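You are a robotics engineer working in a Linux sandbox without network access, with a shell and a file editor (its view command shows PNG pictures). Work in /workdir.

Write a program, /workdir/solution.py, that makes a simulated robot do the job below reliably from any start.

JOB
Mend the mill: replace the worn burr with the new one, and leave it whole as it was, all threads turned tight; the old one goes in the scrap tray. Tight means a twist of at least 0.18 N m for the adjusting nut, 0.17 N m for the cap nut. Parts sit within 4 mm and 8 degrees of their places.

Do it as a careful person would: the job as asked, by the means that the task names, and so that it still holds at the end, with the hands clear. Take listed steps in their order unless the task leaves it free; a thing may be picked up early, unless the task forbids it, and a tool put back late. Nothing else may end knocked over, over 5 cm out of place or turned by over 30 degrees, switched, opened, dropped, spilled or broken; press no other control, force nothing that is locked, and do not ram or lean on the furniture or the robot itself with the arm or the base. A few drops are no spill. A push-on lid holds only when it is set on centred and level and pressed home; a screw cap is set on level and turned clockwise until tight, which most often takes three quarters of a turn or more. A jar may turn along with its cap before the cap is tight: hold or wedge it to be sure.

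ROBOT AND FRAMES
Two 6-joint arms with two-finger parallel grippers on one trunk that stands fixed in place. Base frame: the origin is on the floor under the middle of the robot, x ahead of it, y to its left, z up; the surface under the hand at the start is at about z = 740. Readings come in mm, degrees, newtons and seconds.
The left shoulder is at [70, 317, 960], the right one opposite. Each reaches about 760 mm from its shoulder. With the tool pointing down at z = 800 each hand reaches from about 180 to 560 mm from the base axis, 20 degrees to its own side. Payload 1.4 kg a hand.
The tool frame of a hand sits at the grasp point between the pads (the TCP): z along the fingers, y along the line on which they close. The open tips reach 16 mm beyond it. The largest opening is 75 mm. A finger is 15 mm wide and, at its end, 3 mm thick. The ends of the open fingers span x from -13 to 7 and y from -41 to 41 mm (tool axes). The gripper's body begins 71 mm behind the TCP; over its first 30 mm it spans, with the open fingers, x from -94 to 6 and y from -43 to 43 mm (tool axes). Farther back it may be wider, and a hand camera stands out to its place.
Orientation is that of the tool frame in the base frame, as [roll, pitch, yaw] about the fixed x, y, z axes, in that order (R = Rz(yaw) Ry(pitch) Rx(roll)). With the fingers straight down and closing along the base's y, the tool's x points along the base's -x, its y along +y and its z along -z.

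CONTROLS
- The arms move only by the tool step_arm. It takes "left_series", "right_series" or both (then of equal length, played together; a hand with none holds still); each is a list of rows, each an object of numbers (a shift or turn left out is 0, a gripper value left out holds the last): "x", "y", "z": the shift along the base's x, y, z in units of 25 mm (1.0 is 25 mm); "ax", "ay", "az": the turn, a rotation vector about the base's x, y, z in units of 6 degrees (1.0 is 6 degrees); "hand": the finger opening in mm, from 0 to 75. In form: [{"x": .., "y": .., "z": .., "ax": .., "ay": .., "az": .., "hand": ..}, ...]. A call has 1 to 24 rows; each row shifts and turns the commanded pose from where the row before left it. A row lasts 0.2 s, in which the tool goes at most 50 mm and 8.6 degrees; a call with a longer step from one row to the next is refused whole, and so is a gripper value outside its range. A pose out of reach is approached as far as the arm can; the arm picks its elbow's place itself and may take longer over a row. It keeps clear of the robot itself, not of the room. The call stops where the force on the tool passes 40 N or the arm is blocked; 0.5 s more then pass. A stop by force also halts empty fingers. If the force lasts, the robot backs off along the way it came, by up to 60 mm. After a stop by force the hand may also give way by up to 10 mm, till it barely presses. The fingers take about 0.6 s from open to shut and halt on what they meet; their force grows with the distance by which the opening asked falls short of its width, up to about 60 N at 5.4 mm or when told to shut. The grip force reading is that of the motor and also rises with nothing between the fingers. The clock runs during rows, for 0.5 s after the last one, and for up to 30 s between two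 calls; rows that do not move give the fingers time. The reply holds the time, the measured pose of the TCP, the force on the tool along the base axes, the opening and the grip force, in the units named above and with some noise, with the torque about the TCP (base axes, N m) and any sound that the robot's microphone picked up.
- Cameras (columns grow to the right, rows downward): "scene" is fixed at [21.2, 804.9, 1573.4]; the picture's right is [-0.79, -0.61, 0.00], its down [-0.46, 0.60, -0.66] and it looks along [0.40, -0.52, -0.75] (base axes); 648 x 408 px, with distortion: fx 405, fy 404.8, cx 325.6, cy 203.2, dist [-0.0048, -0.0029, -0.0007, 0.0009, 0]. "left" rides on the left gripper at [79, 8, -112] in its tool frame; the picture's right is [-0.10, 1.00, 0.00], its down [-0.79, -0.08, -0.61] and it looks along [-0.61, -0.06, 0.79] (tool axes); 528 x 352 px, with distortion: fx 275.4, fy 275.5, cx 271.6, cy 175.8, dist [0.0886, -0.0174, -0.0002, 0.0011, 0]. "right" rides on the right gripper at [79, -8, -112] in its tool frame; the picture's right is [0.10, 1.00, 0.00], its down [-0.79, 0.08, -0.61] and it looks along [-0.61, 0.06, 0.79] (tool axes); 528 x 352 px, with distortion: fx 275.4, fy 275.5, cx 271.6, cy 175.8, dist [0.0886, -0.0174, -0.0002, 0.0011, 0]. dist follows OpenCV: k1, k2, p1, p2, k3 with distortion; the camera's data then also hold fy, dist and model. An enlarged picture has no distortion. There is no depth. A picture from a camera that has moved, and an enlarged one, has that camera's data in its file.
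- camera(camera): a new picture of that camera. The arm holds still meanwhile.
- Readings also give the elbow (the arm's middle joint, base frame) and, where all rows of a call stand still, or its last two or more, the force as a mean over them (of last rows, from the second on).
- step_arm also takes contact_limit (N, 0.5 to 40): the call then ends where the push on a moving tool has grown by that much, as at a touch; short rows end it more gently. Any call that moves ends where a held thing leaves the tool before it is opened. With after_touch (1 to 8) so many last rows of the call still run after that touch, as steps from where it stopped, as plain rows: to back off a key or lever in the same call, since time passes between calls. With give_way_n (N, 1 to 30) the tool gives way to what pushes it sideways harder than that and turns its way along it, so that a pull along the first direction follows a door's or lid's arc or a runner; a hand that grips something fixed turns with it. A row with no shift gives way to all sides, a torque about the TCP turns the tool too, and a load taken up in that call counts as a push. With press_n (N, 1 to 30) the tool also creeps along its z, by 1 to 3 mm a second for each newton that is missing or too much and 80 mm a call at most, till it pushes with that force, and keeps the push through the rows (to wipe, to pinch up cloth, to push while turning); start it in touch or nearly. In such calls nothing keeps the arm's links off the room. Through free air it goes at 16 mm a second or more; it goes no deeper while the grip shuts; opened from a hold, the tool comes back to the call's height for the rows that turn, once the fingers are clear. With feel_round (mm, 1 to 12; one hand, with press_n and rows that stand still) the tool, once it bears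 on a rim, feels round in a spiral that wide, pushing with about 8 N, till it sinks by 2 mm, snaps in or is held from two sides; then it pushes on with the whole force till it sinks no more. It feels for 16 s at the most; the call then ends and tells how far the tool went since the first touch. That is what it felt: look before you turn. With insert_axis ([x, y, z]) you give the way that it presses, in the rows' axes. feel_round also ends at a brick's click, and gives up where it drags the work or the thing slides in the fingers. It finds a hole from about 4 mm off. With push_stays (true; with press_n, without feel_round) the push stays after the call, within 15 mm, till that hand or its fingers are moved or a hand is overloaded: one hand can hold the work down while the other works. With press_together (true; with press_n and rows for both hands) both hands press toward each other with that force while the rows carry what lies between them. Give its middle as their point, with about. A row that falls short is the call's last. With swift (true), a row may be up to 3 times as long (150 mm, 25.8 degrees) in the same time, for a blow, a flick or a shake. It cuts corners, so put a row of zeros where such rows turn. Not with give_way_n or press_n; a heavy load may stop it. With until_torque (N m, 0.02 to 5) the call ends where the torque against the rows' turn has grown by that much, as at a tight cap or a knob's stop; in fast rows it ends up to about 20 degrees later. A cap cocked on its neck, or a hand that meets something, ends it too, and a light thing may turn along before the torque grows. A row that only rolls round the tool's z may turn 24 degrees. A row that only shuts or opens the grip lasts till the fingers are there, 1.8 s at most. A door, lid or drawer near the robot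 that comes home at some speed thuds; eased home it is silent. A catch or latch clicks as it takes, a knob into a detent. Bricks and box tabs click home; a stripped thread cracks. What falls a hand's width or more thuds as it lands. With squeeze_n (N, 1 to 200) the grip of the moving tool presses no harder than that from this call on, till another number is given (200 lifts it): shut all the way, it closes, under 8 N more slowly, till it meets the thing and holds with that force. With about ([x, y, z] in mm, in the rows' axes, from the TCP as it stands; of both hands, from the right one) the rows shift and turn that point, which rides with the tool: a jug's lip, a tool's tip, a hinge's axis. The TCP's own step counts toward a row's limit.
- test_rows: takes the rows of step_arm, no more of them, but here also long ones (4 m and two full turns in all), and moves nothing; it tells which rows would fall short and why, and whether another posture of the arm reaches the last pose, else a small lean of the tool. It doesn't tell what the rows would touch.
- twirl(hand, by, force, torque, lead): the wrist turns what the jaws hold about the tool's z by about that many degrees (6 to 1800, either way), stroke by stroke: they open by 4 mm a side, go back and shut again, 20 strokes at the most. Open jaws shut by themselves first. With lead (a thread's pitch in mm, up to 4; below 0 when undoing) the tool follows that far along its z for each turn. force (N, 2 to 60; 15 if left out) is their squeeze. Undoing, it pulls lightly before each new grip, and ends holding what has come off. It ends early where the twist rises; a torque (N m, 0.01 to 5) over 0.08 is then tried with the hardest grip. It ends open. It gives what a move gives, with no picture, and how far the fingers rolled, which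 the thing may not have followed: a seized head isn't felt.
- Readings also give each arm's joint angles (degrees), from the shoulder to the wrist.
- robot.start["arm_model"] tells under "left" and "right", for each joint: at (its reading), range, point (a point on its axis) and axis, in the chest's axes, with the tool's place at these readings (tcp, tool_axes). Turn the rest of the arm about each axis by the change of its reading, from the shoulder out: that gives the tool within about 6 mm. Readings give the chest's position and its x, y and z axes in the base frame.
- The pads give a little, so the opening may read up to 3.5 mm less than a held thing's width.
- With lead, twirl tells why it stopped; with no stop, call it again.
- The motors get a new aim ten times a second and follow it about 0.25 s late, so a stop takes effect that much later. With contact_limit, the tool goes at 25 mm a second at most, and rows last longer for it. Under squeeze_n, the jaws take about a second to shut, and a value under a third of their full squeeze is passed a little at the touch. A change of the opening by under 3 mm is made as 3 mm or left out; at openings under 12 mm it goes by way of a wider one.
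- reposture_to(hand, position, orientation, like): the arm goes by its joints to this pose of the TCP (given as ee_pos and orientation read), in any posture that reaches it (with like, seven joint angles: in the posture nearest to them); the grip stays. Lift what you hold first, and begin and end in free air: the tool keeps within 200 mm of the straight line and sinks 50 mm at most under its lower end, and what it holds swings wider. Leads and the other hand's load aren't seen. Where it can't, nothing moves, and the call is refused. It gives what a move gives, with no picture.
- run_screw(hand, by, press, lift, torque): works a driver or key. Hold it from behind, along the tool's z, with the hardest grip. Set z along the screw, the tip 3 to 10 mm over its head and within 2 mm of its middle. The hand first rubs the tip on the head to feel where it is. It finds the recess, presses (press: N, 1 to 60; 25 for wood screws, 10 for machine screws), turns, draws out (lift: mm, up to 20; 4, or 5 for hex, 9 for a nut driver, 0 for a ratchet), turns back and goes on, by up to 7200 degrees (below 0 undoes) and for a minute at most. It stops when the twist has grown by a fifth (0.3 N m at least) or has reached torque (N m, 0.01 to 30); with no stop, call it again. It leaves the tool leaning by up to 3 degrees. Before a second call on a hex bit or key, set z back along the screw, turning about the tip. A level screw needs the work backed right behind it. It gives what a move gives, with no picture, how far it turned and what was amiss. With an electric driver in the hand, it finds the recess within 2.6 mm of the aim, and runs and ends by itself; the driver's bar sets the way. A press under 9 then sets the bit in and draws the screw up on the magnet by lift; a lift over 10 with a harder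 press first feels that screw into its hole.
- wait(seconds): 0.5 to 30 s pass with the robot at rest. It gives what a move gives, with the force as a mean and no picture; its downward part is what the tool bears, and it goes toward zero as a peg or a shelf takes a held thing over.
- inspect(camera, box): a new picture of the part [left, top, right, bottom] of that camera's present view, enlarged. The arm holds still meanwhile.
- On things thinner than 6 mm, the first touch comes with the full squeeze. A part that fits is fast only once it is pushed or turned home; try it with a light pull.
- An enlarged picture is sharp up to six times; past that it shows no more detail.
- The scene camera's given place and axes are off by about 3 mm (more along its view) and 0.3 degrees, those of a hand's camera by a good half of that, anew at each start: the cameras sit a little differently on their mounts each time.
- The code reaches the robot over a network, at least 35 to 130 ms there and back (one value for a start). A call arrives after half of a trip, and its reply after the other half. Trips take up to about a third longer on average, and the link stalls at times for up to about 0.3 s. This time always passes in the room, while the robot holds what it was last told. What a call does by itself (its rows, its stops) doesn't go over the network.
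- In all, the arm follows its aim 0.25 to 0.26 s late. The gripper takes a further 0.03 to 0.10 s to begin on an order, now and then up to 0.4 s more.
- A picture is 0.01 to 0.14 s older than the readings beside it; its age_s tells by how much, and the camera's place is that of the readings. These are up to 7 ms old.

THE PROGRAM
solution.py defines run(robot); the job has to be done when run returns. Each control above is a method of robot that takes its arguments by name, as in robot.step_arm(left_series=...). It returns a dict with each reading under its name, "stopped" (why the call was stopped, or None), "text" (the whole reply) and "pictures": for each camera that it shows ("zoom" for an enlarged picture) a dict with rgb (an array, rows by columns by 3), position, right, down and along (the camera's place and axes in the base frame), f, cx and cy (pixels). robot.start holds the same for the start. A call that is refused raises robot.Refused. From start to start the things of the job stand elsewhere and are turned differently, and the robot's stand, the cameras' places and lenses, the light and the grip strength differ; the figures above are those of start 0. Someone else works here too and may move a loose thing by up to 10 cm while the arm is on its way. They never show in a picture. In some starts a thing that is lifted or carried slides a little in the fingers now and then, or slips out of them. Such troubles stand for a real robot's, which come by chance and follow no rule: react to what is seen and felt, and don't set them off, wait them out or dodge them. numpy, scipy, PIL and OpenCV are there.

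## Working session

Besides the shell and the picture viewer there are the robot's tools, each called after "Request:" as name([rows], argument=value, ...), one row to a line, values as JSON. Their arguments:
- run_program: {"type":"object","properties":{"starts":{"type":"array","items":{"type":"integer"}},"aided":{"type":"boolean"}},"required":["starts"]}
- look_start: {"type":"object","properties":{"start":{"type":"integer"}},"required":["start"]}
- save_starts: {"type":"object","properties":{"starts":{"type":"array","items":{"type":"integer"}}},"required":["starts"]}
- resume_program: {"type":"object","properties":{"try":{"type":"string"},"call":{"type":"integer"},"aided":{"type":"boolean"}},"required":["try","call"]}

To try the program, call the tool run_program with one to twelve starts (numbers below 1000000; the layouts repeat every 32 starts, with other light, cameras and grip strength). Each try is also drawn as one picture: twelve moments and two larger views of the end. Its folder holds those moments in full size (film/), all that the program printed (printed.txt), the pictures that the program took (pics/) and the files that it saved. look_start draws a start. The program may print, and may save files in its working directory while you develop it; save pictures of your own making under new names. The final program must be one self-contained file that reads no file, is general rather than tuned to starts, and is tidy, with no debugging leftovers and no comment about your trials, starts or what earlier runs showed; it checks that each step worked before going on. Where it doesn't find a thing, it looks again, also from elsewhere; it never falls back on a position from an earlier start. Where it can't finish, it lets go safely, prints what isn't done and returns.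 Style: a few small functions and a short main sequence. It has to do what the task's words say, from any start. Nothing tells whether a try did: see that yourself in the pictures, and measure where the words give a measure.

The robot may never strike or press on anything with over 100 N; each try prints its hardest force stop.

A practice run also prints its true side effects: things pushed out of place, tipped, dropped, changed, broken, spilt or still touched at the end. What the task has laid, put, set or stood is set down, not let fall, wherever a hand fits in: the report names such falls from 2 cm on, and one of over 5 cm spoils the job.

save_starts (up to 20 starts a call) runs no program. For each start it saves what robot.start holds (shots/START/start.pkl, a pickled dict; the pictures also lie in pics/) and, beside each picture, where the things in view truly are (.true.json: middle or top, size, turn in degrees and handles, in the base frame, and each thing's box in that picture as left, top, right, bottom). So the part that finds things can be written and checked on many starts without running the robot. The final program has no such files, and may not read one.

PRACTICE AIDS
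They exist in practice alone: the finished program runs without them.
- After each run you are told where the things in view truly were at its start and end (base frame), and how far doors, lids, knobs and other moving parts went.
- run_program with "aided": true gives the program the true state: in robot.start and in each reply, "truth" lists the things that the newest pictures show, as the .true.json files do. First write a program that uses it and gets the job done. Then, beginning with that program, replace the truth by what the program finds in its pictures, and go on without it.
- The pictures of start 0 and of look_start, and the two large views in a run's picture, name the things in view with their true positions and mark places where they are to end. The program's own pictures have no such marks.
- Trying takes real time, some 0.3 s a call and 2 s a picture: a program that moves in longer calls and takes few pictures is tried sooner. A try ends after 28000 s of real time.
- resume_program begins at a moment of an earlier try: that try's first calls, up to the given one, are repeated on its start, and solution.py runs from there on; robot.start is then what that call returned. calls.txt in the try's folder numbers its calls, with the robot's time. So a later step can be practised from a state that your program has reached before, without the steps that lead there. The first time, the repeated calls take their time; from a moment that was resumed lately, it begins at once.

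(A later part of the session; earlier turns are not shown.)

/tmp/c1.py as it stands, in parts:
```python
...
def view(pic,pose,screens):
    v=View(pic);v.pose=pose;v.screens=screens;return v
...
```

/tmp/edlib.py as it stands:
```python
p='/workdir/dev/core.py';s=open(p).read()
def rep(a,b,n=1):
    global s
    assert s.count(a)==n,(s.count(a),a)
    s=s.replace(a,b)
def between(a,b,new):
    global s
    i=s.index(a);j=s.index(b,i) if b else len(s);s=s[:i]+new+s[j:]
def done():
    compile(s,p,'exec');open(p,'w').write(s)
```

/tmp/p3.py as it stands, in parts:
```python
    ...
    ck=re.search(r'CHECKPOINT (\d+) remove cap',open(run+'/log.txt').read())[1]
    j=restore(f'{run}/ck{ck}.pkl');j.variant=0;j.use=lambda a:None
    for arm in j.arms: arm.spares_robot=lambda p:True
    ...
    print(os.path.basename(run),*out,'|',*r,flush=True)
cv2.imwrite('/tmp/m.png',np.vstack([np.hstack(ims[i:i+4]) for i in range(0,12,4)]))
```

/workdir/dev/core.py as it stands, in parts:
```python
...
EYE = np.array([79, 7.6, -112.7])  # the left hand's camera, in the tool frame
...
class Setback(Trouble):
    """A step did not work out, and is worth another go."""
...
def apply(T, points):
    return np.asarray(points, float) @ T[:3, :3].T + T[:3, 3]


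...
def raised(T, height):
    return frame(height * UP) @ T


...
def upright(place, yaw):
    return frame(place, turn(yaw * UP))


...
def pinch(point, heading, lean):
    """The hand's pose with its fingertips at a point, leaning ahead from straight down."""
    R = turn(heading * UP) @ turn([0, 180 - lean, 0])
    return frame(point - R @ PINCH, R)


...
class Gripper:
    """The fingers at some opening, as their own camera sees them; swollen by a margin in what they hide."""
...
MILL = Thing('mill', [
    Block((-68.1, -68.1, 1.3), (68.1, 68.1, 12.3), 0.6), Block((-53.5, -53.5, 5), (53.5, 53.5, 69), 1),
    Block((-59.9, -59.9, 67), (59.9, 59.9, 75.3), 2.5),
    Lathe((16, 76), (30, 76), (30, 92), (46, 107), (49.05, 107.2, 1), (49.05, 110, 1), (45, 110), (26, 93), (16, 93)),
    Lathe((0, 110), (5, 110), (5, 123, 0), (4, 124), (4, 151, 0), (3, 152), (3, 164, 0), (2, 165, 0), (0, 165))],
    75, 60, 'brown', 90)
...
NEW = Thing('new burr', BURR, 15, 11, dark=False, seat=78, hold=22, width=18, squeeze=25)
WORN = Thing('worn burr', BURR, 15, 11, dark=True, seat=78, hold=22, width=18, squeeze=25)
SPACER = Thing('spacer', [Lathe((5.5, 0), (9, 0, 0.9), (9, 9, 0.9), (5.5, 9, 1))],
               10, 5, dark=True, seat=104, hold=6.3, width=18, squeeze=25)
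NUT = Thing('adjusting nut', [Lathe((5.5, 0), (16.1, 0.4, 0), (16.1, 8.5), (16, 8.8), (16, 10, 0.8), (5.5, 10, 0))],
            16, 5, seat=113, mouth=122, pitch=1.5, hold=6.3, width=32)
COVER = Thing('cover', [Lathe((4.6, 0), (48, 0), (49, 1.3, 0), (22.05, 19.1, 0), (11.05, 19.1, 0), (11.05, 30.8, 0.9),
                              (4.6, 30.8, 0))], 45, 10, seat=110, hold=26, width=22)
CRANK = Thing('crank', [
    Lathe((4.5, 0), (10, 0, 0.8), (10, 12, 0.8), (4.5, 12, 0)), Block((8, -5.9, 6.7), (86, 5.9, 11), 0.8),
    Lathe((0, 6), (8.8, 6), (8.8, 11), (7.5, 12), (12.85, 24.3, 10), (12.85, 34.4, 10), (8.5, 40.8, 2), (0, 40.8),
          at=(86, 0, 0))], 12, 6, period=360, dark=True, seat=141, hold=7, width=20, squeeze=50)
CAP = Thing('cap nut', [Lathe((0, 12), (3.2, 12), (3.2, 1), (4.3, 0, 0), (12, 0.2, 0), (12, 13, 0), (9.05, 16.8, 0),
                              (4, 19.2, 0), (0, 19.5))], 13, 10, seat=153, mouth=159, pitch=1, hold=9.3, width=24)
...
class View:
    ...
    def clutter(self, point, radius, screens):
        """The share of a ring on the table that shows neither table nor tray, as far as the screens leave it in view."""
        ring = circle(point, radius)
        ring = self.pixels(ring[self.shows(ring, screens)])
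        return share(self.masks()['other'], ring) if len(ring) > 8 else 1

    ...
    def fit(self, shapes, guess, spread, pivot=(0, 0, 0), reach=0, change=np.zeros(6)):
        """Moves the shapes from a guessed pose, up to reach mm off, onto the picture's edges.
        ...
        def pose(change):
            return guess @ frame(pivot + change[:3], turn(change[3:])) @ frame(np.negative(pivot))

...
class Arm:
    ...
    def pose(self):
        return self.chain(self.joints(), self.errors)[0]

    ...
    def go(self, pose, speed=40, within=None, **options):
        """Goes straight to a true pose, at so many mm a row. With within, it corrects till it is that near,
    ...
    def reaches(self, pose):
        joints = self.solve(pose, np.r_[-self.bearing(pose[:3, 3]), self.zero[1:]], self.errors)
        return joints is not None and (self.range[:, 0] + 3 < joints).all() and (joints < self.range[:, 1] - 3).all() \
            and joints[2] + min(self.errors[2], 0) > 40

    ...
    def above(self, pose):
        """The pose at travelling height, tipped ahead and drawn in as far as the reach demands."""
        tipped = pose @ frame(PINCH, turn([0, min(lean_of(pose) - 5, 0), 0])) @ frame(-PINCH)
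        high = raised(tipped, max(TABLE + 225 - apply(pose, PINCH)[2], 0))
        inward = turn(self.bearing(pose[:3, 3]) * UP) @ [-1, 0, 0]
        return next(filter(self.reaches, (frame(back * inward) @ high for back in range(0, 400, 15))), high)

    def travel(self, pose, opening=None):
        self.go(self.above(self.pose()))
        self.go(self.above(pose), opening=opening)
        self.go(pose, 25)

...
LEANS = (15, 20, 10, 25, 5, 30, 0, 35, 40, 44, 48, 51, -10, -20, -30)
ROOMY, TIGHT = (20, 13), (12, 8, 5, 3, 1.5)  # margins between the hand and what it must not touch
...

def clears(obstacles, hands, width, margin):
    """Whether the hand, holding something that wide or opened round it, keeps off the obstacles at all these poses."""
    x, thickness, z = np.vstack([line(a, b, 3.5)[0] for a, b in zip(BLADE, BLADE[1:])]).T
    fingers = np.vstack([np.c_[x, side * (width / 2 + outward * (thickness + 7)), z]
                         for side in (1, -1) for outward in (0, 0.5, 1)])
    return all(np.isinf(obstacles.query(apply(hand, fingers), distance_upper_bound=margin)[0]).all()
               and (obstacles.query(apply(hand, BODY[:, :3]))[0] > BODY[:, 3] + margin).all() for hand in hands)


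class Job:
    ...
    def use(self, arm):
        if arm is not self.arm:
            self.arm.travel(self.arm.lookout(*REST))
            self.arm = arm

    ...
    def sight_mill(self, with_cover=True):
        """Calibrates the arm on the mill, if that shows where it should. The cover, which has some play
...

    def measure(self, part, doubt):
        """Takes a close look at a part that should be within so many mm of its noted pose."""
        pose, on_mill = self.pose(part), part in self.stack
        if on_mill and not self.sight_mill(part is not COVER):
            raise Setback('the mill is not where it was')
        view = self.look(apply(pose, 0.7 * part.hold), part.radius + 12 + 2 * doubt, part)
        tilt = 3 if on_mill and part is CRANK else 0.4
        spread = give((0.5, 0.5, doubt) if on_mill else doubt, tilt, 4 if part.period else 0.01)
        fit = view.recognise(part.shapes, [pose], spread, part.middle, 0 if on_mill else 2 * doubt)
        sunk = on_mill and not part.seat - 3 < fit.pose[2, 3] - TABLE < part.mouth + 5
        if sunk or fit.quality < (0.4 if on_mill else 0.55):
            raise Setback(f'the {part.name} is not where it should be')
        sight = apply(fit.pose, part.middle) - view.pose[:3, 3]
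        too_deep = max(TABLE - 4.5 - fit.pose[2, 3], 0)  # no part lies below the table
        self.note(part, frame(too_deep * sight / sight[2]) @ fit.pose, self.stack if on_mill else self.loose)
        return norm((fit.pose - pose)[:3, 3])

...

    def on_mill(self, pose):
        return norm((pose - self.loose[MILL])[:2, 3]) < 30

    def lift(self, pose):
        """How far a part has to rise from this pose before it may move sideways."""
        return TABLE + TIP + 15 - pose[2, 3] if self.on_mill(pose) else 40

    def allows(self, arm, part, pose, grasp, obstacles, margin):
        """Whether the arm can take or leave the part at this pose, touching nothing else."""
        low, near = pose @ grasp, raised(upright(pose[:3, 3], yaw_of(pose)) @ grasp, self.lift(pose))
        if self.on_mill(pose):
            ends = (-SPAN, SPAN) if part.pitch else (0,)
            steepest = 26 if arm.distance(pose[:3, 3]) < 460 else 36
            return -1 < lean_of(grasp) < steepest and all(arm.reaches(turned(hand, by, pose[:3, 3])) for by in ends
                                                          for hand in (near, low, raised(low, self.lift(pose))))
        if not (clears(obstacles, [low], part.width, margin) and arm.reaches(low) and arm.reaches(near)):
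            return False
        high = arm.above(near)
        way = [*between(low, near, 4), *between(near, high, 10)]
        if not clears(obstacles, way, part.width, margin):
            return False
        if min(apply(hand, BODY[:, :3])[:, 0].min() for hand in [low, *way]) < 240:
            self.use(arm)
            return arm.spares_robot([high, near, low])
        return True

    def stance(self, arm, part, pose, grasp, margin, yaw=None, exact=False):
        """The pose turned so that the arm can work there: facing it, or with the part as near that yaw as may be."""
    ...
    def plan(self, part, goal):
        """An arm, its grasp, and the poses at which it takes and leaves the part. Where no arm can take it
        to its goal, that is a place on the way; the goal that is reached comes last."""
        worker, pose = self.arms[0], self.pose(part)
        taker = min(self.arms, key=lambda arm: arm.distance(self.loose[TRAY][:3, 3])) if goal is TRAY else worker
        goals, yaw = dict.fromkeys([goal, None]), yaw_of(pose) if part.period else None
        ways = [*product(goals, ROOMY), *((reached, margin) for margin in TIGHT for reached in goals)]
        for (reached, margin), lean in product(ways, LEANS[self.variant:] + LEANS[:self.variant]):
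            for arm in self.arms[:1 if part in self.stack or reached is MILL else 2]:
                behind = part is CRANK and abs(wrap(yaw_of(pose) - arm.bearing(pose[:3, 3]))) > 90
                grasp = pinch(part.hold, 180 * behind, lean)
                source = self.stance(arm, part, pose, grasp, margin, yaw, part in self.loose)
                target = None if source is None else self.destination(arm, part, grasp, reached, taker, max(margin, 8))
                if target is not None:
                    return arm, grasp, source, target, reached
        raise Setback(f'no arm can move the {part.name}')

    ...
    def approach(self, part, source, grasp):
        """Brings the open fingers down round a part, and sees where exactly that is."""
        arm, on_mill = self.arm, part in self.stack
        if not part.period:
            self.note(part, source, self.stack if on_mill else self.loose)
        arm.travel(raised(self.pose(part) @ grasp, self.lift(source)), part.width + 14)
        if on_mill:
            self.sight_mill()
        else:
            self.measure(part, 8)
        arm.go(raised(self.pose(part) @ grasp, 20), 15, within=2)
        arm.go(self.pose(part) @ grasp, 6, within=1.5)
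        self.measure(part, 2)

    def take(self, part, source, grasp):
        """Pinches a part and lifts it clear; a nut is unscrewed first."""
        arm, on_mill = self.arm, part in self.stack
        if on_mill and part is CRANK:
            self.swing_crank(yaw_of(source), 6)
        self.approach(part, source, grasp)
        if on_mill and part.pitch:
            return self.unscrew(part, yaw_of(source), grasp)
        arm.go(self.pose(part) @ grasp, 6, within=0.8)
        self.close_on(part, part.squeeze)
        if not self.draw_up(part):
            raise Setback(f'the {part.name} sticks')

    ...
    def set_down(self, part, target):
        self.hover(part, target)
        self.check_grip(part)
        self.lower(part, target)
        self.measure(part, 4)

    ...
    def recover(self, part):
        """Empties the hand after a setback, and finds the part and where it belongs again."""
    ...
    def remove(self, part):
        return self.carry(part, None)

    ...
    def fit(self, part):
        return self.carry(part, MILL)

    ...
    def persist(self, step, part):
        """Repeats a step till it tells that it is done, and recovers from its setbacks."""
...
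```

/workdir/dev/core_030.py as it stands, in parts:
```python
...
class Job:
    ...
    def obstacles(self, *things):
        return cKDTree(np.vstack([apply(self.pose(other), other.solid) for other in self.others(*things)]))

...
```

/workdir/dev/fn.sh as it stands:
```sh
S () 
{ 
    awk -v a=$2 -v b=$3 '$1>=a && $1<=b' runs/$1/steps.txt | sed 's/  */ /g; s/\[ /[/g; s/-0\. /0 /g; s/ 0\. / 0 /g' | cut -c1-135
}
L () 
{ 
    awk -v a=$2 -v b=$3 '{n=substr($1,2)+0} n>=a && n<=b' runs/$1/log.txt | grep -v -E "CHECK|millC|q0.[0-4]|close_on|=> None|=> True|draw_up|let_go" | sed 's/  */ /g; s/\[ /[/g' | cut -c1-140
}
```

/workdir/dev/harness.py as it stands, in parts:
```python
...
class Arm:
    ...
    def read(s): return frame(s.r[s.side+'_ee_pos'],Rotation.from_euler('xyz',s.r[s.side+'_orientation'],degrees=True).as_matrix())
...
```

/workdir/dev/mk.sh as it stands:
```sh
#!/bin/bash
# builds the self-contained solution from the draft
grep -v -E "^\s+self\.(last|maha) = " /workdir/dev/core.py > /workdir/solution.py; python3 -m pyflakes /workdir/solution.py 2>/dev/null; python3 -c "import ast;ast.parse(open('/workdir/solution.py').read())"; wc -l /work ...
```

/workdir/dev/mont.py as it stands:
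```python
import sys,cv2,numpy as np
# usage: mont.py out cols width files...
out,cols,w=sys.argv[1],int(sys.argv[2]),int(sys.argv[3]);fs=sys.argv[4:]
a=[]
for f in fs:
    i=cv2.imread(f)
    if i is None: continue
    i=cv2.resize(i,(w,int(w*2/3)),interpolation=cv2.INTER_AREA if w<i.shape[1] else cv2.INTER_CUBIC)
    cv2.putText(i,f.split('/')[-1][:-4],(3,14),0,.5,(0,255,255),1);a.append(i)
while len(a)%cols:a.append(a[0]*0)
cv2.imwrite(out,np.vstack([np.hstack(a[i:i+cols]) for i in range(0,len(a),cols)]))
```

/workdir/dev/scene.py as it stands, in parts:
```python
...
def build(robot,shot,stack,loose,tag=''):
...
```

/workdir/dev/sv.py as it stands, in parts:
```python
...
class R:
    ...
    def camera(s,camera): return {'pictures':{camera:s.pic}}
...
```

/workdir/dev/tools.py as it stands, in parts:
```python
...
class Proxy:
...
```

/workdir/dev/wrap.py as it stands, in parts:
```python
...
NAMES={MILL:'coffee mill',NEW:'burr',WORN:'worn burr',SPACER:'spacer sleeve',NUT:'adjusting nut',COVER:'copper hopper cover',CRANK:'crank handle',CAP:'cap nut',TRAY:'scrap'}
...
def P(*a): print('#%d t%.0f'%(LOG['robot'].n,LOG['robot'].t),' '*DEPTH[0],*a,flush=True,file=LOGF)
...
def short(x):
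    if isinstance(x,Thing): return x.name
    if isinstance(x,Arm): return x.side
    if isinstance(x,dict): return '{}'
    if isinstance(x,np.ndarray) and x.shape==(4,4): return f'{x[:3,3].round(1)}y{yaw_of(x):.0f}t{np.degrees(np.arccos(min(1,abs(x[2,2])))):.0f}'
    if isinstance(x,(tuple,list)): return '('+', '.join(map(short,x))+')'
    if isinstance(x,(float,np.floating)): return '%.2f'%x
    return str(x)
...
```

```bash
cd /workdir; R=runs/049_start215; awk '{n=substr($1,2)+0} n>=140 && n<=285' $R/log.txt | grep -v -E "CHECK|empty|nut1|=> True" | sed 's/  */ /g; s/\[ /[/g' | cut -c1-130 | head -70; python3 dev/mont.py /tmp/m.png 4 400 $(ls $R/v0{15,16,17,18,21,24,25}*_nut.jpg | head -12)
```

```text
#140 t1410 => None F [0.5 0. 2.5] [0. -0.03 0. ] w 30.6
#140 t1410 draw_up adjusting nut
#142 t1412 see nut q0.89 [-0.3 2. -0.3 0.1 0.2 -0. ] n 186
#142 t1412 see nut q0.89 [-0. 0. 0. 0. -0. -0.] n 187
#142 t1412 set_down adjusting nut [460.2 123.4 740. ]y-85t0
#146 t1420 see nut q0.98 [0.6 0.4 -0.3 0.5 -0. -0. ] n 185
#146 t1420 see nut q0.98 [-0. 0. 0. 0. -0.1 -0. ] n 187
#147 t1422 slide adjusting nut [460.2 123.4 740. ]y-85t0 -5 -30 13
#154 t1429 => (-1.25, 14.11) F [-0.3 -0.3 4.4] [-0.08 -0.03 -0.01] w 30.2
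#155 t1430 let_go adjusting nut {}
#158 t1433 see nut q0.89 [0.3 0.9 -0.7 0.2 -0.2 -0. ] n 143
#159 t1433 TEST placed ([470.0, 122.0, 745.0], 54.0, 0, [740.0, 750.0]) ([471.0, 212.0, 822.0], -174.0, 0, [740.0, 905.0])
#159 t1433 recover adjusting nut
#162 t1438 search adjusting nut
#166 t1442 see millC q0.80 [4.6 -0.7 0.3 0.3 0.9 0.5] n 391
#168 t1442 see nut q0.85 [1.3 1.6 -0.9 0.1 -0.3 -0. ] n 171
#172 t1448 see millC q0.87 [1.8 -0.7 2.2 0. 0.5 -0.2] n 402
#172 t1448 carry adjusting nut None
#172 t1448 plan adjusting nut None
#178 t1457 => (right, [-8.7 0. 14.6]y180t44, [468.9 121.8 740. ]y84t0, [296. -60. 740.]y43t0, None)
#181 t1460 take adjusting nut [468.9 121.8 740. ]y84t0 [-8.7 0. 14.6]y180t44
#185 t1467 see nut q0.31 [-7.4 -0.9 6.4 -0.1 -0.1 -0. ] n 146
#185 t1467 recover adjusting nut
#188 t1472 search adjusting nut
#192 t1476 see millC q0.96 [2.5 -3.5 3.6 1.4 -1.4 -1.1] n 67
#192 t1476 see millC q0.96 [2.5 -3.5 3.6 1.4 -1.4 -1.1] n 67
#194 t1476 see nut q0.34 [0.2 4.5 -2.4 -0.1 -0.1 -0. ] n 92
#195 t1476 see nut q0.00 [2.5 -10.2 -0.1 0. -0. 0. ] n 179
#199 t1483 see millC q0.67 [0.3 -3.2 9.8 0.6 -0.1 -0.1] n 260
#201 t1483 see nut q0.98 [0.7 3.5 -0.7 1. -0.5 -0.1] n 144
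#208 t1496 see millC q0.88 [2.4 1.4 1.4 0.1 0.3 -0.4] n 405
#208 t1496 carry adjusting nut None
#208 t1496 plan adjusting nut None
#214 t1505 => (right, [-9.6 0. 13.5]y180t51, [468.2 123.1 740. ]y84t0, [296. -60. 740.]y43t0, None)
#217 t1507 take adjusting nut [468.2 123.1 740. ]y84t0 [-9.6 0. 13.5]y180t51
#221 t1515 see nut q0.20 [12.7 2. -6.6 -0.1 0.2 0. ] n 93
#221 t1515 recover adjusting nut
#224 t1520 search adjusting nut
#228 t1525 see millC q0.95 [3.4 -1.1 -2.8 1.4 -1.5 -1. ] n 66
#228 t1525 see millC q0.95 [3.4 -1.1 -2.8 1.4 -1.5 -1. ] n 66
#230 t1525 see nut q0.16 [2.2 2.3 -7.9 -0. 0. 0. ] n 163
#231 t1525 see nut q0.17 [1.7 4.1 0.3 -0.2 0. -0. ] n 122
#232 t1525 see nut q0.22 [-5.4 3.7 1.7 0. 0. 0. ] n 162
#236 t1533 see millC q0.70 [1.6 1.2 5.4 -0.4 -0.9 -0.5] n 266
#238 t1533 see nut q0.97 [0.6 0.5 -0.8 0.8 -0.4 -0. ] n 145
#245 t1545 see millC q0.89 [1.7 0.1 1. 0.1 0.4 -0.4] n 409
#245 t1545 carry adjusting nut None
#245 t1545 plan adjusting nut None
#245 t1545 => (left, [1.6 0. 18.2]y180t10, [467.6 123.3 740. ]y-84t0, [456. 484. 740.]y49t0, None)
#245 t1545 take adjusting nut [467.6 123.3 740. ]y-84t0 [1.6 0. 18.2]y180t10
#249 t1553 see nut q0.89 [0. 0. -0. 0.2 -0.1 0. ] n 118
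#257 t1560 see nut q0.30 [0.2 0.4 -0. 0. 0. 0. ] n 102
#257 t1560 recover adjusting nut
#260 t1565 search adjusting nut
#264 t1570 see millC q0.79 [3.1 -0.8 -0.2 0.2 0.7 0.6] n 403
#266 t1570 see nut q0.86 [0. -0. -0.1 0.1 -0.1 0. ] n 171
#270 t1575 see millC q0.87 [1.1 0.6 1.6 0. 0.4 -0.4] n 406
#270 t1575 carry adjusting nut None
#270 t1575 plan adjusting nut None
#276 t1584 => (right, [-8.7 0. 14.6]y180t44, [469.3 122.2 740. ]y84t0, [296. -60. 740.]y43t0, None)
#279 t1587 take adjusting nut [469.3 122.2 740. ]y84t0 [-8.7 0. 14.6]y180t44
#283 t1595 see nut q0.13 [1.4 0.2 -1. -0. 0.1 0. ] n 154
#283 t1595 recover adjusting nutls: cannot access 'runs/049_start215/v017*_nut.jpg': No such file or directory
ls: cannot access 'runs/049_start215/v021*_nut.jpg': No such file or directory
```

View /tmp/m.png

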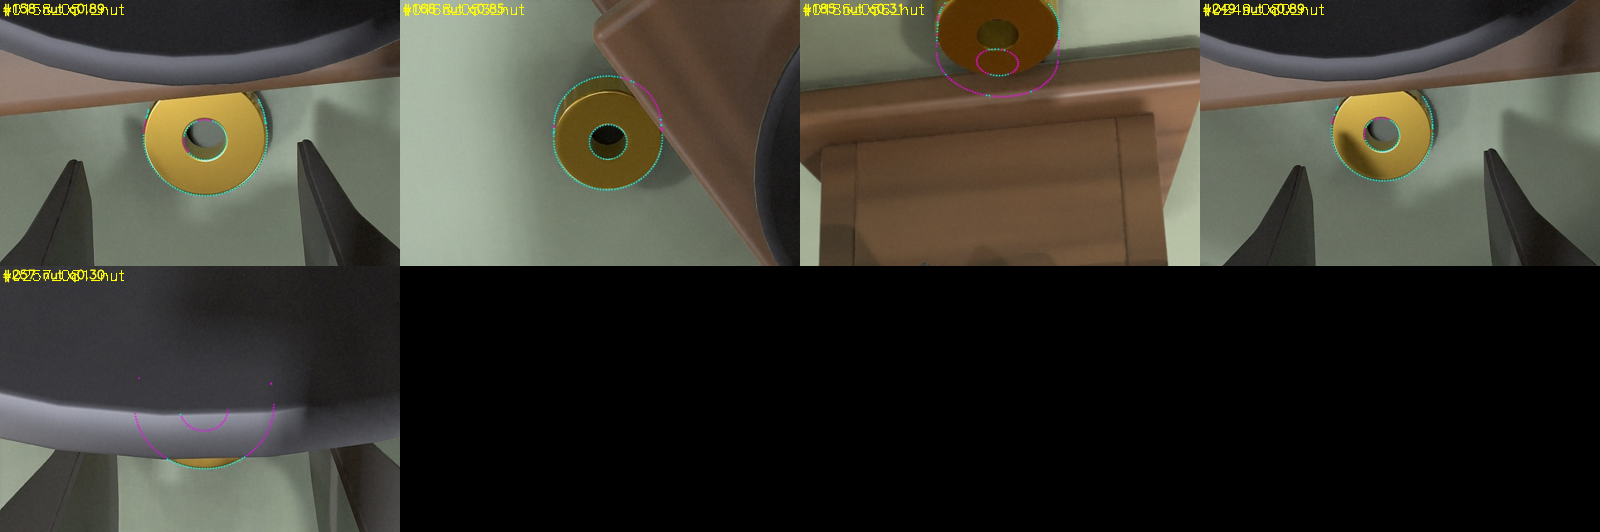

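```bash
cd /workdir; python3 - <<'E'
exec(open('/tmp/edlib.py').read())
rep('''    def measure(self, part, doubt):
        """Takes a close look at a part that should be within so many mm of its noted pose."""
''','''    def measure(self, part, doubt, needed=True):
        """Takes a close look at a part that should be within so many mm of its noted pose.
        Tells how far off it was, or None if it does not show and need not."""
''')
rep('''        if sunk or fit.quality < (0.4 if on_mill else 0.55):
            raise Setback(f'the {part.name} is not where it should be')
''','''        if sunk or fit.quality < (0.4 if on_mill else 0.55):
            if needed:
                raise Setback(f'the {part.name} is not where it should be')
            return None
''')
rep('''    def on_mill(self, pose):
        return norm((pose - self.loose[MILL])[:2, 3]) < 30
''','''    def on_mill(self, pose):
        return norm((pose - self.loose[MILL])[:2, 3]) < 30

    def beside_mill(self, pose):
        return 30 <= norm((pose - self.loose[MILL])[:2, 3]) < 130
''')
rep('''        """Whether the arm can take or leave the part at this pose, touching nothing else."""''','''        """Whether the arm can see and take, or leave, the part at this pose, touching nothing else."""''')
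rep('''        if not (clears(obstacles, [low], part.width, margin) and arm.reaches(low) and arm.reaches(near)):
            return False
''','''        seen = obstacles.query(np.linspace(apply(near, EYE), apply(pose, part.middle), 60))[0].min() > 3
        if not (seen and clears(obstacles, [low], part.width, margin) and arm.reaches(low) and arm.reaches(near)):
            return False
''')
between('''        arm.travel(raised(self.pose(part) @ grasp, self.lift(source)), part.width + 14)''',"    def take(self",'''        hover = raised(self.pose(part) @ grasp, self.lift(source))
        if self.beside_mill(source):
            arm.travel(between(hover, arm.above(hover), 2)[0], part.width + 14)
            self.sight_mill()
            arm.go(hover, 15)
        else:
            arm.travel(hover, part.width + 14)
        if on_mill:
            self.sight_mill()
        elif self.measure(part, 8, needed=False) is None:
            self.measure(part, 18)
        arm.go(raised(self.pose(part) @ grasp, 20), 15, within=2)
        arm.go(self.pose(part) @ grasp, 6, within=1.5)
        self.measure(part, 2, needed=not self.beside_mill(source))

''')
done()
E
cat > solution.py <<'E'
import sys;sys.path.insert(0,'/workdir/dev')
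from scene import *
Proxy.LIMIT=900
def cram(job,R,part,side,along,gap,arms):
    r={NUT:16,CAP:12,SPACER:9,NEW:15}[part];p=apply(job.loose[MILL]@upright((0,0,0),90*side),(68+r+gap,along,0))
    for margin,lean,arm in product((*ROOMY,*TIGHT[:3]),LEANS,job.arms[:1]):
        g=pinch(part.hold,0,lean);tg=job.stance(arm,part,upright(p,0),g,margin)
        src=None if tg is None else job.stance(arm,part,job.pose(part),g,8)
        if src is not None: break
    else: return P('TEST no way',part.name,side,along,gap)
    P('TEST cram',part.name,side,along,gap,'margin',margin,'lean',lean,arm.side,short(tg))
    job.use(arm)
    try: job.take(part,src,g);job.set_down(part,tg)
    except Setback as e: P('TEST placing failed',e)
    R.camera(camera='scene');P('TEST placed',R.tr(NAMES[part]),R.tr('coffee mill'))
    if R.tr(NAMES[part])[2]>10: raise RuntimeError('tilted')
    job.recover(part);both=job.arms
    for k in range(2):
        try:
            job.arms=[both[i] for i in arms];job.remove(part);break
        except Setback as e: P('TEST SETBACK',e);job.arms=both;job.recover(part)
        finally: job.arms=both
    R.camera(camera='scene');P('TEST out',R.tr(NAMES[part]),R.tr('coffee mill'))
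@guarded
def run(robot):
    R,job=build(robot,215,[NEW,SPACER],[WORN,NUT,COVER,CRANK,CAP])
    job.use(job.arms[0]);job.recover(NUT);job.persist(job.remove,NUT)
    cram(job,R,NUT,1,-20,4,[0]);cram(job,R,CAP,1,-30,8,[1]);cram(job,R,NUT,0,50,5,[0,1]);cram(job,R,NUT,1,10,5,[1])
E
```

```text
(no output)
```

Request:
resume_program(try="runs/043_start215", call=903, aided=true)

```text
start 215: the program ran to its end; ended at 1862 s after 475 calls; force stops 1, the hardest at 40 N; side effects: none; picture: runs/050_start215/film.png
truly, at the start (base frame, mm): coffee mill middle [469.0, 211.0, 822.0], turned -173.0 degrees; grounds drawer middle [467.0, 227.0, 772.0], turned -173.0 degrees; burr middle [561.0, 58.0, 753.0], turned 17.0 degrees; copper hopper cover middle [469.0, 211.0, 865.0], turned -173.0 degrees; crank handle middle [425.0, 206.0, 901.0], turned -173.0 degrees; cap nut middle [469.0, 211.0, 903.0], turned -173.0 degrees; scrap tray middle [540.0, -110.0, 751.0], turned -90.0 degrees; leaflet middle [788.0, 105.0, 873.0], turned -79.0 degrees
truly, at the end (base frame, mm): coffee mill middle [471.0, 212.0, 822.0], turned -174.0 degrees; grounds drawer middle [469.0, 228.0, 772.0], turned -174.0 degrees; grinding ring middle [471.0, 212.0, 824.0], turned -174.0 degrees; burr middle [472.0, 212.0, 831.0], turned 30.0 degrees; spacer sleeve middle [472.0, 212.0, 848.0], turned -154.0 degrees; copper hopper cover middle [362.0, 28.0, 755.0], turned 155.0 degrees; crank handle middle [332.0, 494.0, 760.0], turned -143.0 degrees; adjusting nut middle [427.0, -301.0, 745.0], turned -36.0 degrees; cap nut middle [394.0, -195.0, 750.0], turned 125.0 degrees; worn burr middle [540.0, -116.0, 757.0], turned 115.0 degrees; scrap top [540.0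, -110.0, 744.0], turned -90.0 degrees; scrap tray middle [540.0, -110.0, 751.0], turned -90.0 degrees
```

```bash
cd /workdir; R=$(ls -d runs/*_start215 | tail -1); echo $R; awk '/TEST placed/{p=1} /TEST out/{print;p=0} /TEST|STOP|END|Error/&&!/TEST out/{print;next} p&&/=> \((left|right)|take|close_on/{print; q=/take/} p&&q&&/see /{print}' $R/log.txt | cut -c1-150 | sed 's/  */ /g; s/\[ /[/g'
```

```text
runs/050_start215
#56 t1296 TEST cram adjusting nut 1 -20 4 margin 8 lean -10 left [460.3 122.4 740. ]y-85t0
#99 t1347 TEST placed ([468.0, 126.0, 745.0], 50.0, 0, [740.0, 750.0]) ([471.0, 212.0, 822.0], -174.0, 0, [740.0, 905.0])
#117 t1371 => (left, [1.6 0. 18.2]y180t10, [467. 124.7 740. ]y-74t0, [360. 612. 740.]y71t0, None)
#117 t1371 take adjusting nut [467. 124.7 740. ]y-74t0 [1.6 0. 18.2]y180t10
#121 t1378 see millC q0.94 [6. 0.9 1.2 0.3 0.6 -0.1] n 144
#123 t1380 see nut q0.88 [0. -0. -0.1 0. -0.1 -0. ] n 111
#130 t1386 see nut q0.14 [-0.2 -0. 0.4 -0. -0. -0. ] n 131
#136 t1392 close_on adjusting nut 30
#155 t1417 TEST out ([371.0, 613.0, 745.0], -165.0, 0, [740.0, 750.0]) ([471.0, 212.0, 822.0], -174.0, 0, [740.0, 905.0])
#155 t1417 TEST cram cap nut 1 -30 8 margin 8 lean -10 left [450.4 121.3 740. ]y-85t0
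#185 t1457 TEST placed ([451.0, 122.0, 750.0], -164.0, 0, [740.0, 759.0]) ([471.0, 212.0, 822.0], -174.0, 0, [740.0, 905.0])
#207 t1516 => (right, [-8.7 0. 17.6]y180t44, [451.6 121.7 740. ]y85t0, [376. -220. 740.]y15t0, None)
#207 t1516 take cap nut [451.6 121.7 740. ]y85t0 [-8.7 0. 17.6]y180t44
#211 t1524 see millC q0.60 [3. 14.3 4.2 -0.6 3.3 -1.6] n 384
#211 t1524 see millC q0.60 [3. 14.3 4.2 -0.6 3.3 -1.6] n 384
#213 t1529 see cap q0.26 [-8.1 -0.8 6.7 -0.1 0. -0. ] n 253
#214 t1529 see cap q0.21 [-5.4 -0. 4.4 0.1 0. -0. ] n 153
#214 t1529 TEST SETBACK the cap nut is not where it should be
#221 t1539 see millC q0.96 [2.8 -5.2 -3.7 -1.4 1. 0. ] n 54
#221 t1539 see millC q0.96 [2.8 -5.2 -3.7 -1.4 1. 0. ] n 54
#223 t1539 see cap q0.00 [1.5 -12. -0.1 -0. -0. -0. ] n 243
#223 t1539 see cap1 q0.00 [3.2 -13.9 -0.1 0. 0. -0.7] n 226
#223 t1539 see cap2 q0.00 [1.5 -10.3 -0.2 -0. 0. -0.6] n 241
#223 t1539 see cap3 q0.00 [5.1 8.4 0.1 -0. 0. -0.1] n 203
#223 t1539 see cap4 q0.00 [6. 6.1 -0. -0. 0. 0. ] n 191
#224 t1539 see cap q0.14 [0.2 0. -0.1 -0. 0.1 0. ] n 215
#224 t1539 see cap1 q0.21 [-9.1 -1.7 1. -0. -0.1 -5.9] n 214
#224 t1539 see cap2 q0.28 [-5.5 -8. -0.4 0. -0.1 0.4] n 185
#224 t1539 see cap3 q0.23 [-0.4 0. -0.5 0. -0. 0. ] n 206
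#224 t1539 see cap4 q0.20 [7.8 0. 2.5 0.1 0. -0. ] n 177
#228 t1557 see millC q0.71 [-1. -4.1 9.8 0.7 -0. -0.1] n 263
#230 t1557 see cap q0.36 [6.2 -0.4 -1.4 -0.1 0.1 0.1] n 96
#230 t1557 see cap1 q0.46 [7.9 -9.1 -1.9 -0. 0. 29.8] n 104
#230 t1557 see cap2 q0.58 [7.5 -2.3 -3.7 -0. -0. -1.1] n 79
#230 t1557 see cap3 q0.52 [-3. 1.6 1.6 0. -0.1 0.9] n 92
#230 t1557 see cap4 q0.40 [1.3 5.3 -2.3 0. -0.1 -0. ] n 102
#231 t1557 see cap q0.83 [0.4 0.4 -0.5 0.5 -0.1 -0.1] n 206
#231 t1557 see cap1 q0.41 [-6.4 5.1 2.5 0. 0.2 -12.2] n 182
#231 t1557 see cap2 q0.43 [-1.4 0.1 1.5 -0. -0.1 -0.6] n 144
#231 t1557 see cap3 q0.46 [-7.7 6.2 2.4 -0.1 0.1 -17.1] n 146
#231 t1557 see cap4 q0.59 [1.1 1. -1.6 0.6 -0.2 -0.2] n 165
#238 t1579 see millC q0.88 [0.7 -0.6 1.1 0.1 -0.1 -0.2] n 407
#241 t1585 => (right, [-9.3 0. 17. ]y180t48, [449.2 122. 740. ]y86t0, [376. -220. 740.]y15t0, None)
#241 t1585 take cap nut [449.2 122. 740. ]y86t0 [-9.3 0. 17. ]y180t48
#245 t1592 see millC q0.91 [4.1 24. -1.3 -2.2 3.8 -0.9] n 326
#247 t1595 see cap q0.82 [-0. -0. 0. -0.4 -0.6 -0. ] n 227
#254 t1602 see cap q0.82 [-0. -0. 0. -0.2 -0.1 -0. ] n 255
#261 t1608 close_on cap nut 30
#281 t1633 TEST out ([394.0, -195.0, 750.0], 125.0, 0, [740.0, 759.0]) ([471.0, 212.0, 822.0], -174.0, 0, [740.0, 905.0])
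#284 t1640 TEST cram adjusting nut 0 50 5 margin 13 lean 44 left [387.7 153. 740. ]y6t0
#324 t1684 TEST placed ([391.0, 156.0, 745.0], 154.0, 0, [740.0, 750.0]) ([471.0, 212.0, 822.0], -174.0, 0, [740.0, 905.0])
#337 t1699 => (left, [-8.7 0. 14.6]y180t44, [391.2 155.3 740. ]y6t0, [408. 404. 740.]y17t0, None)
#337 t1699 take adjusting nut [391.2 155.3 740. ]y6t0 [-8.7 0. 14.6]y180t44
#341 t1706 see millC q0.96 [0.4 3.8 0.6 0.5 -0. 0.3] n 341
#343 t1709 see nut q0.97 [-0.1 -3. -0.8 -0.2 -0.2 -0. ] n 169
#348 t1713 see nut q0.95 [-0.3 0.5 -0.2 -0.2 -0.2 -0. ] n 211
#355 t1719 close_on adjusting nut 30
 STOP stopped in row 1 (left hand): the force on the tool passed its limit at 40 N (the readings are from after the 
#375 t1743 TEST out ([413.0, 403.0, 745.0], 164.0, 0, [740.0, 750.0]) ([471.0, 212.0, 822.0], -174.0, 0, [740.0, 905.0])
#375 t1743 TEST cram adjusting nut 1 10 5 margin 8 lean -10 left [490.2 124.5 740. ]y-92t0
#414 t1789 TEST placed ([489.0, 125.0, 745.0], 51.0, 0, [740.0, 750.0]) ([471.0, 212.0, 822.0], -174.0, 0, [740.0, 905.0])
#427 t1805 => (right, [-8.7 0. 14.6]y180t44, [489.8 125.5 740. ]y84t0, [408. -332. 740.]y-3t0, None)
#430 t1811 take adjusting nut [489.8 125.5 740. ]y84t0 [-8.7 0. 14.6]y180t44
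#434 t1818 see millC q0.68 [2.3 -0.7 -0.5 0.3 1. 0.3] n 390
#436 t1822 see nut q0.41 [0.2 0. -0.1 -0. -0.2 -0. ] n 174
#437 t1822 see nut q0.97 [0.4 0. -0.3 -0.3 -0.7 -0. ] n 117
#445 t1830 see nut q0.95 [-1.5 0.1 1. -0.5 -0.6 0. ] n 221
#452 t1836 close_on adjusting nut 30
#472 t1861 TEST out ([427.0, -301.0, 745.0], -36.0, 0, [740.0, 750.0]) ([471.0, 212.0, 822.0], -174.0, 0, [740.0, 905.0])
#472 t1861 END real 388s
```

```bash
cd /workdir; . dev/fn.sh; S 050_start215 342 366; L 050_start215 355 375
```

```text
342 1709 l 7 [-1.1 0 -92.1 0.3 0.5 -0.3] -> [381.1 152. 800.3] [177.7 45.2 -177.6] [-0.2 0.4 2.2] [0.06 0.1 -0.04] 46.1
344 1710 l 2 [0.8 -2.5 -20.5 -0.3 -0.2 -0.2] -> [383.6 151. 779.9] [178. 45.5 -177.4] [-1.8 1.3 4. ] [0.05 0.13 -0.1 ] 46.1
345 1711 l 1 [-1.2 -1.2 -0.1 -0.1 0 -0.2] -> [382.4 149. 779.6] [178.1 45.5 -177.7] [-0.3 0.9 -0.1] [-0.01 0.01 -0.04] 46.1
346 1712 l 4 [-0.3 0.5 -19.7 -0.1 0 0.1] -> [381.2 149.4 761.2] [178.1 45.6 -177.6] [-1.2 0.7 3.6] [-0.04 0.12 -0.07] 45.7
347 1713 l 1 [0.7 0.1 -1. -0.1 0.1 0 ] -> [381.4 149.9 761. ] [178.1 45.6 -177.6] [-1.6 0.7 6.6] [-0.04 0.13 -0.08] 45.7
349 1714 l 1 [0.3 0.2 -1.6 -0.3 -0.1 0.1] -> [381.2 150.2 761. ] [178.4 45.8 -177.3] [-1.5 -0.5 5.6] [0.11 0.15 0.03] 45.7
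350 1715 l 1 [0.4 -0.1 -1. -0.1 0.1 0 ] -> [381.4 150.6 760.8] [178.5 45.9 -177.2] [-4.7 1.1 8.5] [0.08 0.09 0.1 ] 46.1
351 1716 l 1 [0.2 -0.5 -0.9 0 0.2 -0.1] -> [381.7 150.6 760.8] [178.5 45.8 -177.1] [-8.6 2.7 7.9] [-0.2 -0.02 -0.18] 45.7
352 1717 l 1 [0 -0.5 -0.9 0 0.1 -0.1] -> [381.5 150.4 760.6] [178.3 45.8 -177.3] [-8.1 3.4 10.5] [-0.28 0.02 -0.18] 45.7
353 1718 l 1 [0.1 -0.3 -0.7 -0.1 0.1 -0.1] -> [381.6 150.5 760.7] [178.2 45.8 -177.5] [-7.7 2.8 11.6] [-0.22 -0.03 -0.09] 45.7
354 1719 l 1 [0.1 -0.4 -0.8 -0.2 0.1 0 ] -> [381.6 150.5 760.6] [178.2 45.8 -177.5] [-7.3 3.5 11.7] [-0.29 0.01 -0.14] 45.7
355 1719 l 1 [0.1 -0.4 -0.7 -0.2 0.1 0 ] -> [381.6 150.3 760.4] [178.2 45.8 -177.6] [-10.2 3.6 13.7] [-0.36 0 -0.14] 45.4
356 1721 l 1 [0. 0 0. 0 0. 0.] -> [382.9 149. 761.2] [178.4 46.2 -177.5] [0.5 -0.8 0.2] [0.04 0.08 -0.01] 32.0
357 1723 l 7 [0.3 -0.2 39.8 0.3 0.5 0 ] -> [378.9 151. 795.1] [177.4 44.7 -178.4] [-1.6 0.3 -1.8] [-0.1 -0.05 0.02] 32.0
359 1725 l 5 [0.7 -0.5 183.4 0 0 0 ] -> [380.5 148.4 977.8] [177.5 44.6 -178.6] [0.2 1.3 -4.4] [-0.09 -0.02 -0.06] 32.0
360 1727 l 7 [21.6 254.9 1.5 1. -0.9 11. ] -> [400.1 400.8 980.5] [176.7 45.4 -167.8] [1.9 1.1 1.6] [-0.03 0.12 -0.01] 32.0
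361 1729 l 8 [1.2 2.3 -177.7 0.3 -0.1 -0.4] -> [403.7 405.2 807.6] [176.4 46.1 -168.3] [-0.7 0.3 1.5] [0.02 0.08 0.02] 32.0
363 1732 l 4 [-2.5 -1.9 -24.9 -0.2 0.7 -0.1] -> [401. 403.9 781.6] [176.7 45.7 -168.2] [-4.3 -2.7 2. ] [0.01 -0.07 0.06] 32.0
364 1733 l 2 [0.1 0 -5. 0.1 0.3 0 ] -> [399.2 402.1 774.7] [176.8 44.7 -168.3] [-1.2 0.2 2.1] [-0.02 0.05 -0.04] 32.0
365 1734 l 2 [1.4 0.6 -5. 0.3 -0.7 0.1] -> [402.3 403. 771.3] [176.5 45.6 -168.5] [-3.4 -0.4 2.8] [-0.04 0.08 -0.04] 32.0
366 1735 l 2 [-0.2 0 -5. 0 0.2 0.1] -> [402.4 403.6 766.1] [176.4 45.7 -168.5] [-0.7 0.2 0.8] [-0.02 0.02 0.02] 32.0
#358 t1723 see nut q0.93 [0.2 -0. -0. -0. -0.1 0. ] n 180
#358 t1723 see nut q0.93 [1.2 -1.6 0.1 -0.2 -0.3 0. ] n 180
#358 t1723 set_down adjusting nut [408. 404. 740.]y17t0
#362 t1729 see nut q0.98 [-0.1 -0.2 0.3 0.1 -0.2 0. ] n 185
#362 t1729 see nut q0.97 [-0. -0.2 0.3 0.1 -0.2 0. ] n 186
#363 t1732 slide adjusting nut [408. 404. 740.]y17t0 -5 -30 13
#370 t1739 => (-2.85, 15.49) F [-4.1 -1.6 7.1] [0.11 -0.03 0.11] w 31.7
#374 t1743 see nut q0.96 [0.6 -0. -0.1 0.3 -0.4 0. ] n 204
#375 t1743 TEST out ([413.0, 403.0, 745.0], 164.0, 0, [740.0, 750.0]) ([471.0, 212.0, 822.0], -174.0, 0, [740.0, 905.0])
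#375 t1743 TEST cram adjusting nut 1 10 5 margin 8 lean -10 left [490.2 124.5 740. ]y-92t0
#375 t1743 take adjusting nut [411.4 406.1 738.6]y17t0 [1.6 0. 18.2]y180t10
```

```bash
cd /workdir; python3 - <<'E'
exec(open('/tmp/edlib.py').read())
rep('''def clears(obstacles''','''def grasp_on(part, heading, lean):
    """The hand's pose on an upright part, high enough for the fingertips' corners to clear the table."""
    hand = pinch(part.hold, heading, lean)
    return raised(hand, max(1 - apply(hand, Gripper.OUTLINE)[:, 2].min(), 0))


def clears(obstacles''')
rep("grasp = pinch(part.hold, 180 * behind, lean)","grasp = grasp_on(part, 180 * behind, lean)")
done()
E
bash dev/mk.sh; awk 'length>120{print FILENAME": "FNR": "length}' solution.py; cp solution.py dev/sol_051.py; grep -n "pinch(" dev/core.py | cut -c1-150; cat > /tmp/p3b.py <<'E'
exec(open('/tmp/p3.py').read().replace("cv2.imwrite","0 and cv2.imwrite").replace("j.variant=0;","j.variant=0;"))
E
time python3 /tmp/p3b.py
```

```text
1385 /workdir/solution.py
solution.py: 341: 121
94:def pinch(point, heading, lean):
610:        return self.above(pinch(point + turn(heading * UP) @ [-back, 0, 0], heading, lean))
615:        return pinch(place, self.sign * bearing, radius / 11 - 16)
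684:    hand = pinch(part.hold, heading, lean)
966:        retake = pinch(part.hold, 0, 20)
1008:            full, grasp = (pinch(form.hold, heading, first + less * np.sign(last)) for less in (0, slack))
1010:            tipped = pinch(form.hold, heading, last) if slack < 25 else grasp
1212:        grasp, drag = pinch(nut.hold, 0, lean_of(self.arm.pose())), []
1242:            hands = (pinch(knob, arm.bearing(knob) - by / 2, lean) for lean in (15, 20, 25, 30, 35, 40, 45))
035_start65 128/199/392 112/198/371 112/294/433 84/165/316 80/151/307 | 15 15 15 15 15 15
035_start70 133/204/363 196/315/369 148/429/364 161/262/425 132/272/298 78/153/435 | 15 15 15 15 15 15
035_start72 140/207/368 239/319/369 212/415/366 132/535/367 180/275/300 92/184/425 | 20 15 15 15 15 15
035_start77 142/213/369 208/329/370 148/426/361 112/184/329 160/276/297 76/253/342 | 15 15 15 15 15 15
035_start82 123/186/364 129/350/365 96/454/417 100/263/434 93/275/298 | 15 15 15 15 15 15
035_start85 132/200/359 136/301/361 116/196/385 203/267/428 120/198/432 68/303/430 | 15 15 15 15 15 15
036_start114 139/206/370 122/189/375 168/295/368 103/188/435 123/426/421 | 15 15 15 15 15 15
036_start71 136/211/357 200/320/371 152/411/366 140/267/298 172/278/423 80/158/439 | 15 15 15 15 15 15
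036_start84 133/455/385 71/233/400 99/547/388 68/340/359 68/277/373 | 15 15 15 15 15 15
036_start89 129/202/371 148/216/362 175/323/370 133/305/434 102/170/296 157/241/435 | 15! 15 15 15 15 15
036_start92 137/225/370 168/326/369 140/427/419 119/211/435 216/306/423 | 15 15 15 15 15 15
036_start94 133/212/368 224/325/366 176/429/362 100/173/371 119/185/298 100/228/426 | 15 15 15 15 15 15
real	0m16.990s
user	0m16.561s
sys	0m0.215s
```

```bash
cd /workdir; python3 - <<'E'
exec(open('/tmp/edlib.py').read())
rep('''"""The share of a ring on the table that shows neither table nor tray, as far as the screens leave it in view."""''','''"""The share of a ring on the table that shows neither table nor tray, where no screen hides it."""''')
done()
E
bash dev/mk.sh; awk 'length>120{print FILENAME": "FNR": "length}' solution.py; cp solution.py dev/sol_051.py
```

```text
1385 /workdir/solution.py
```

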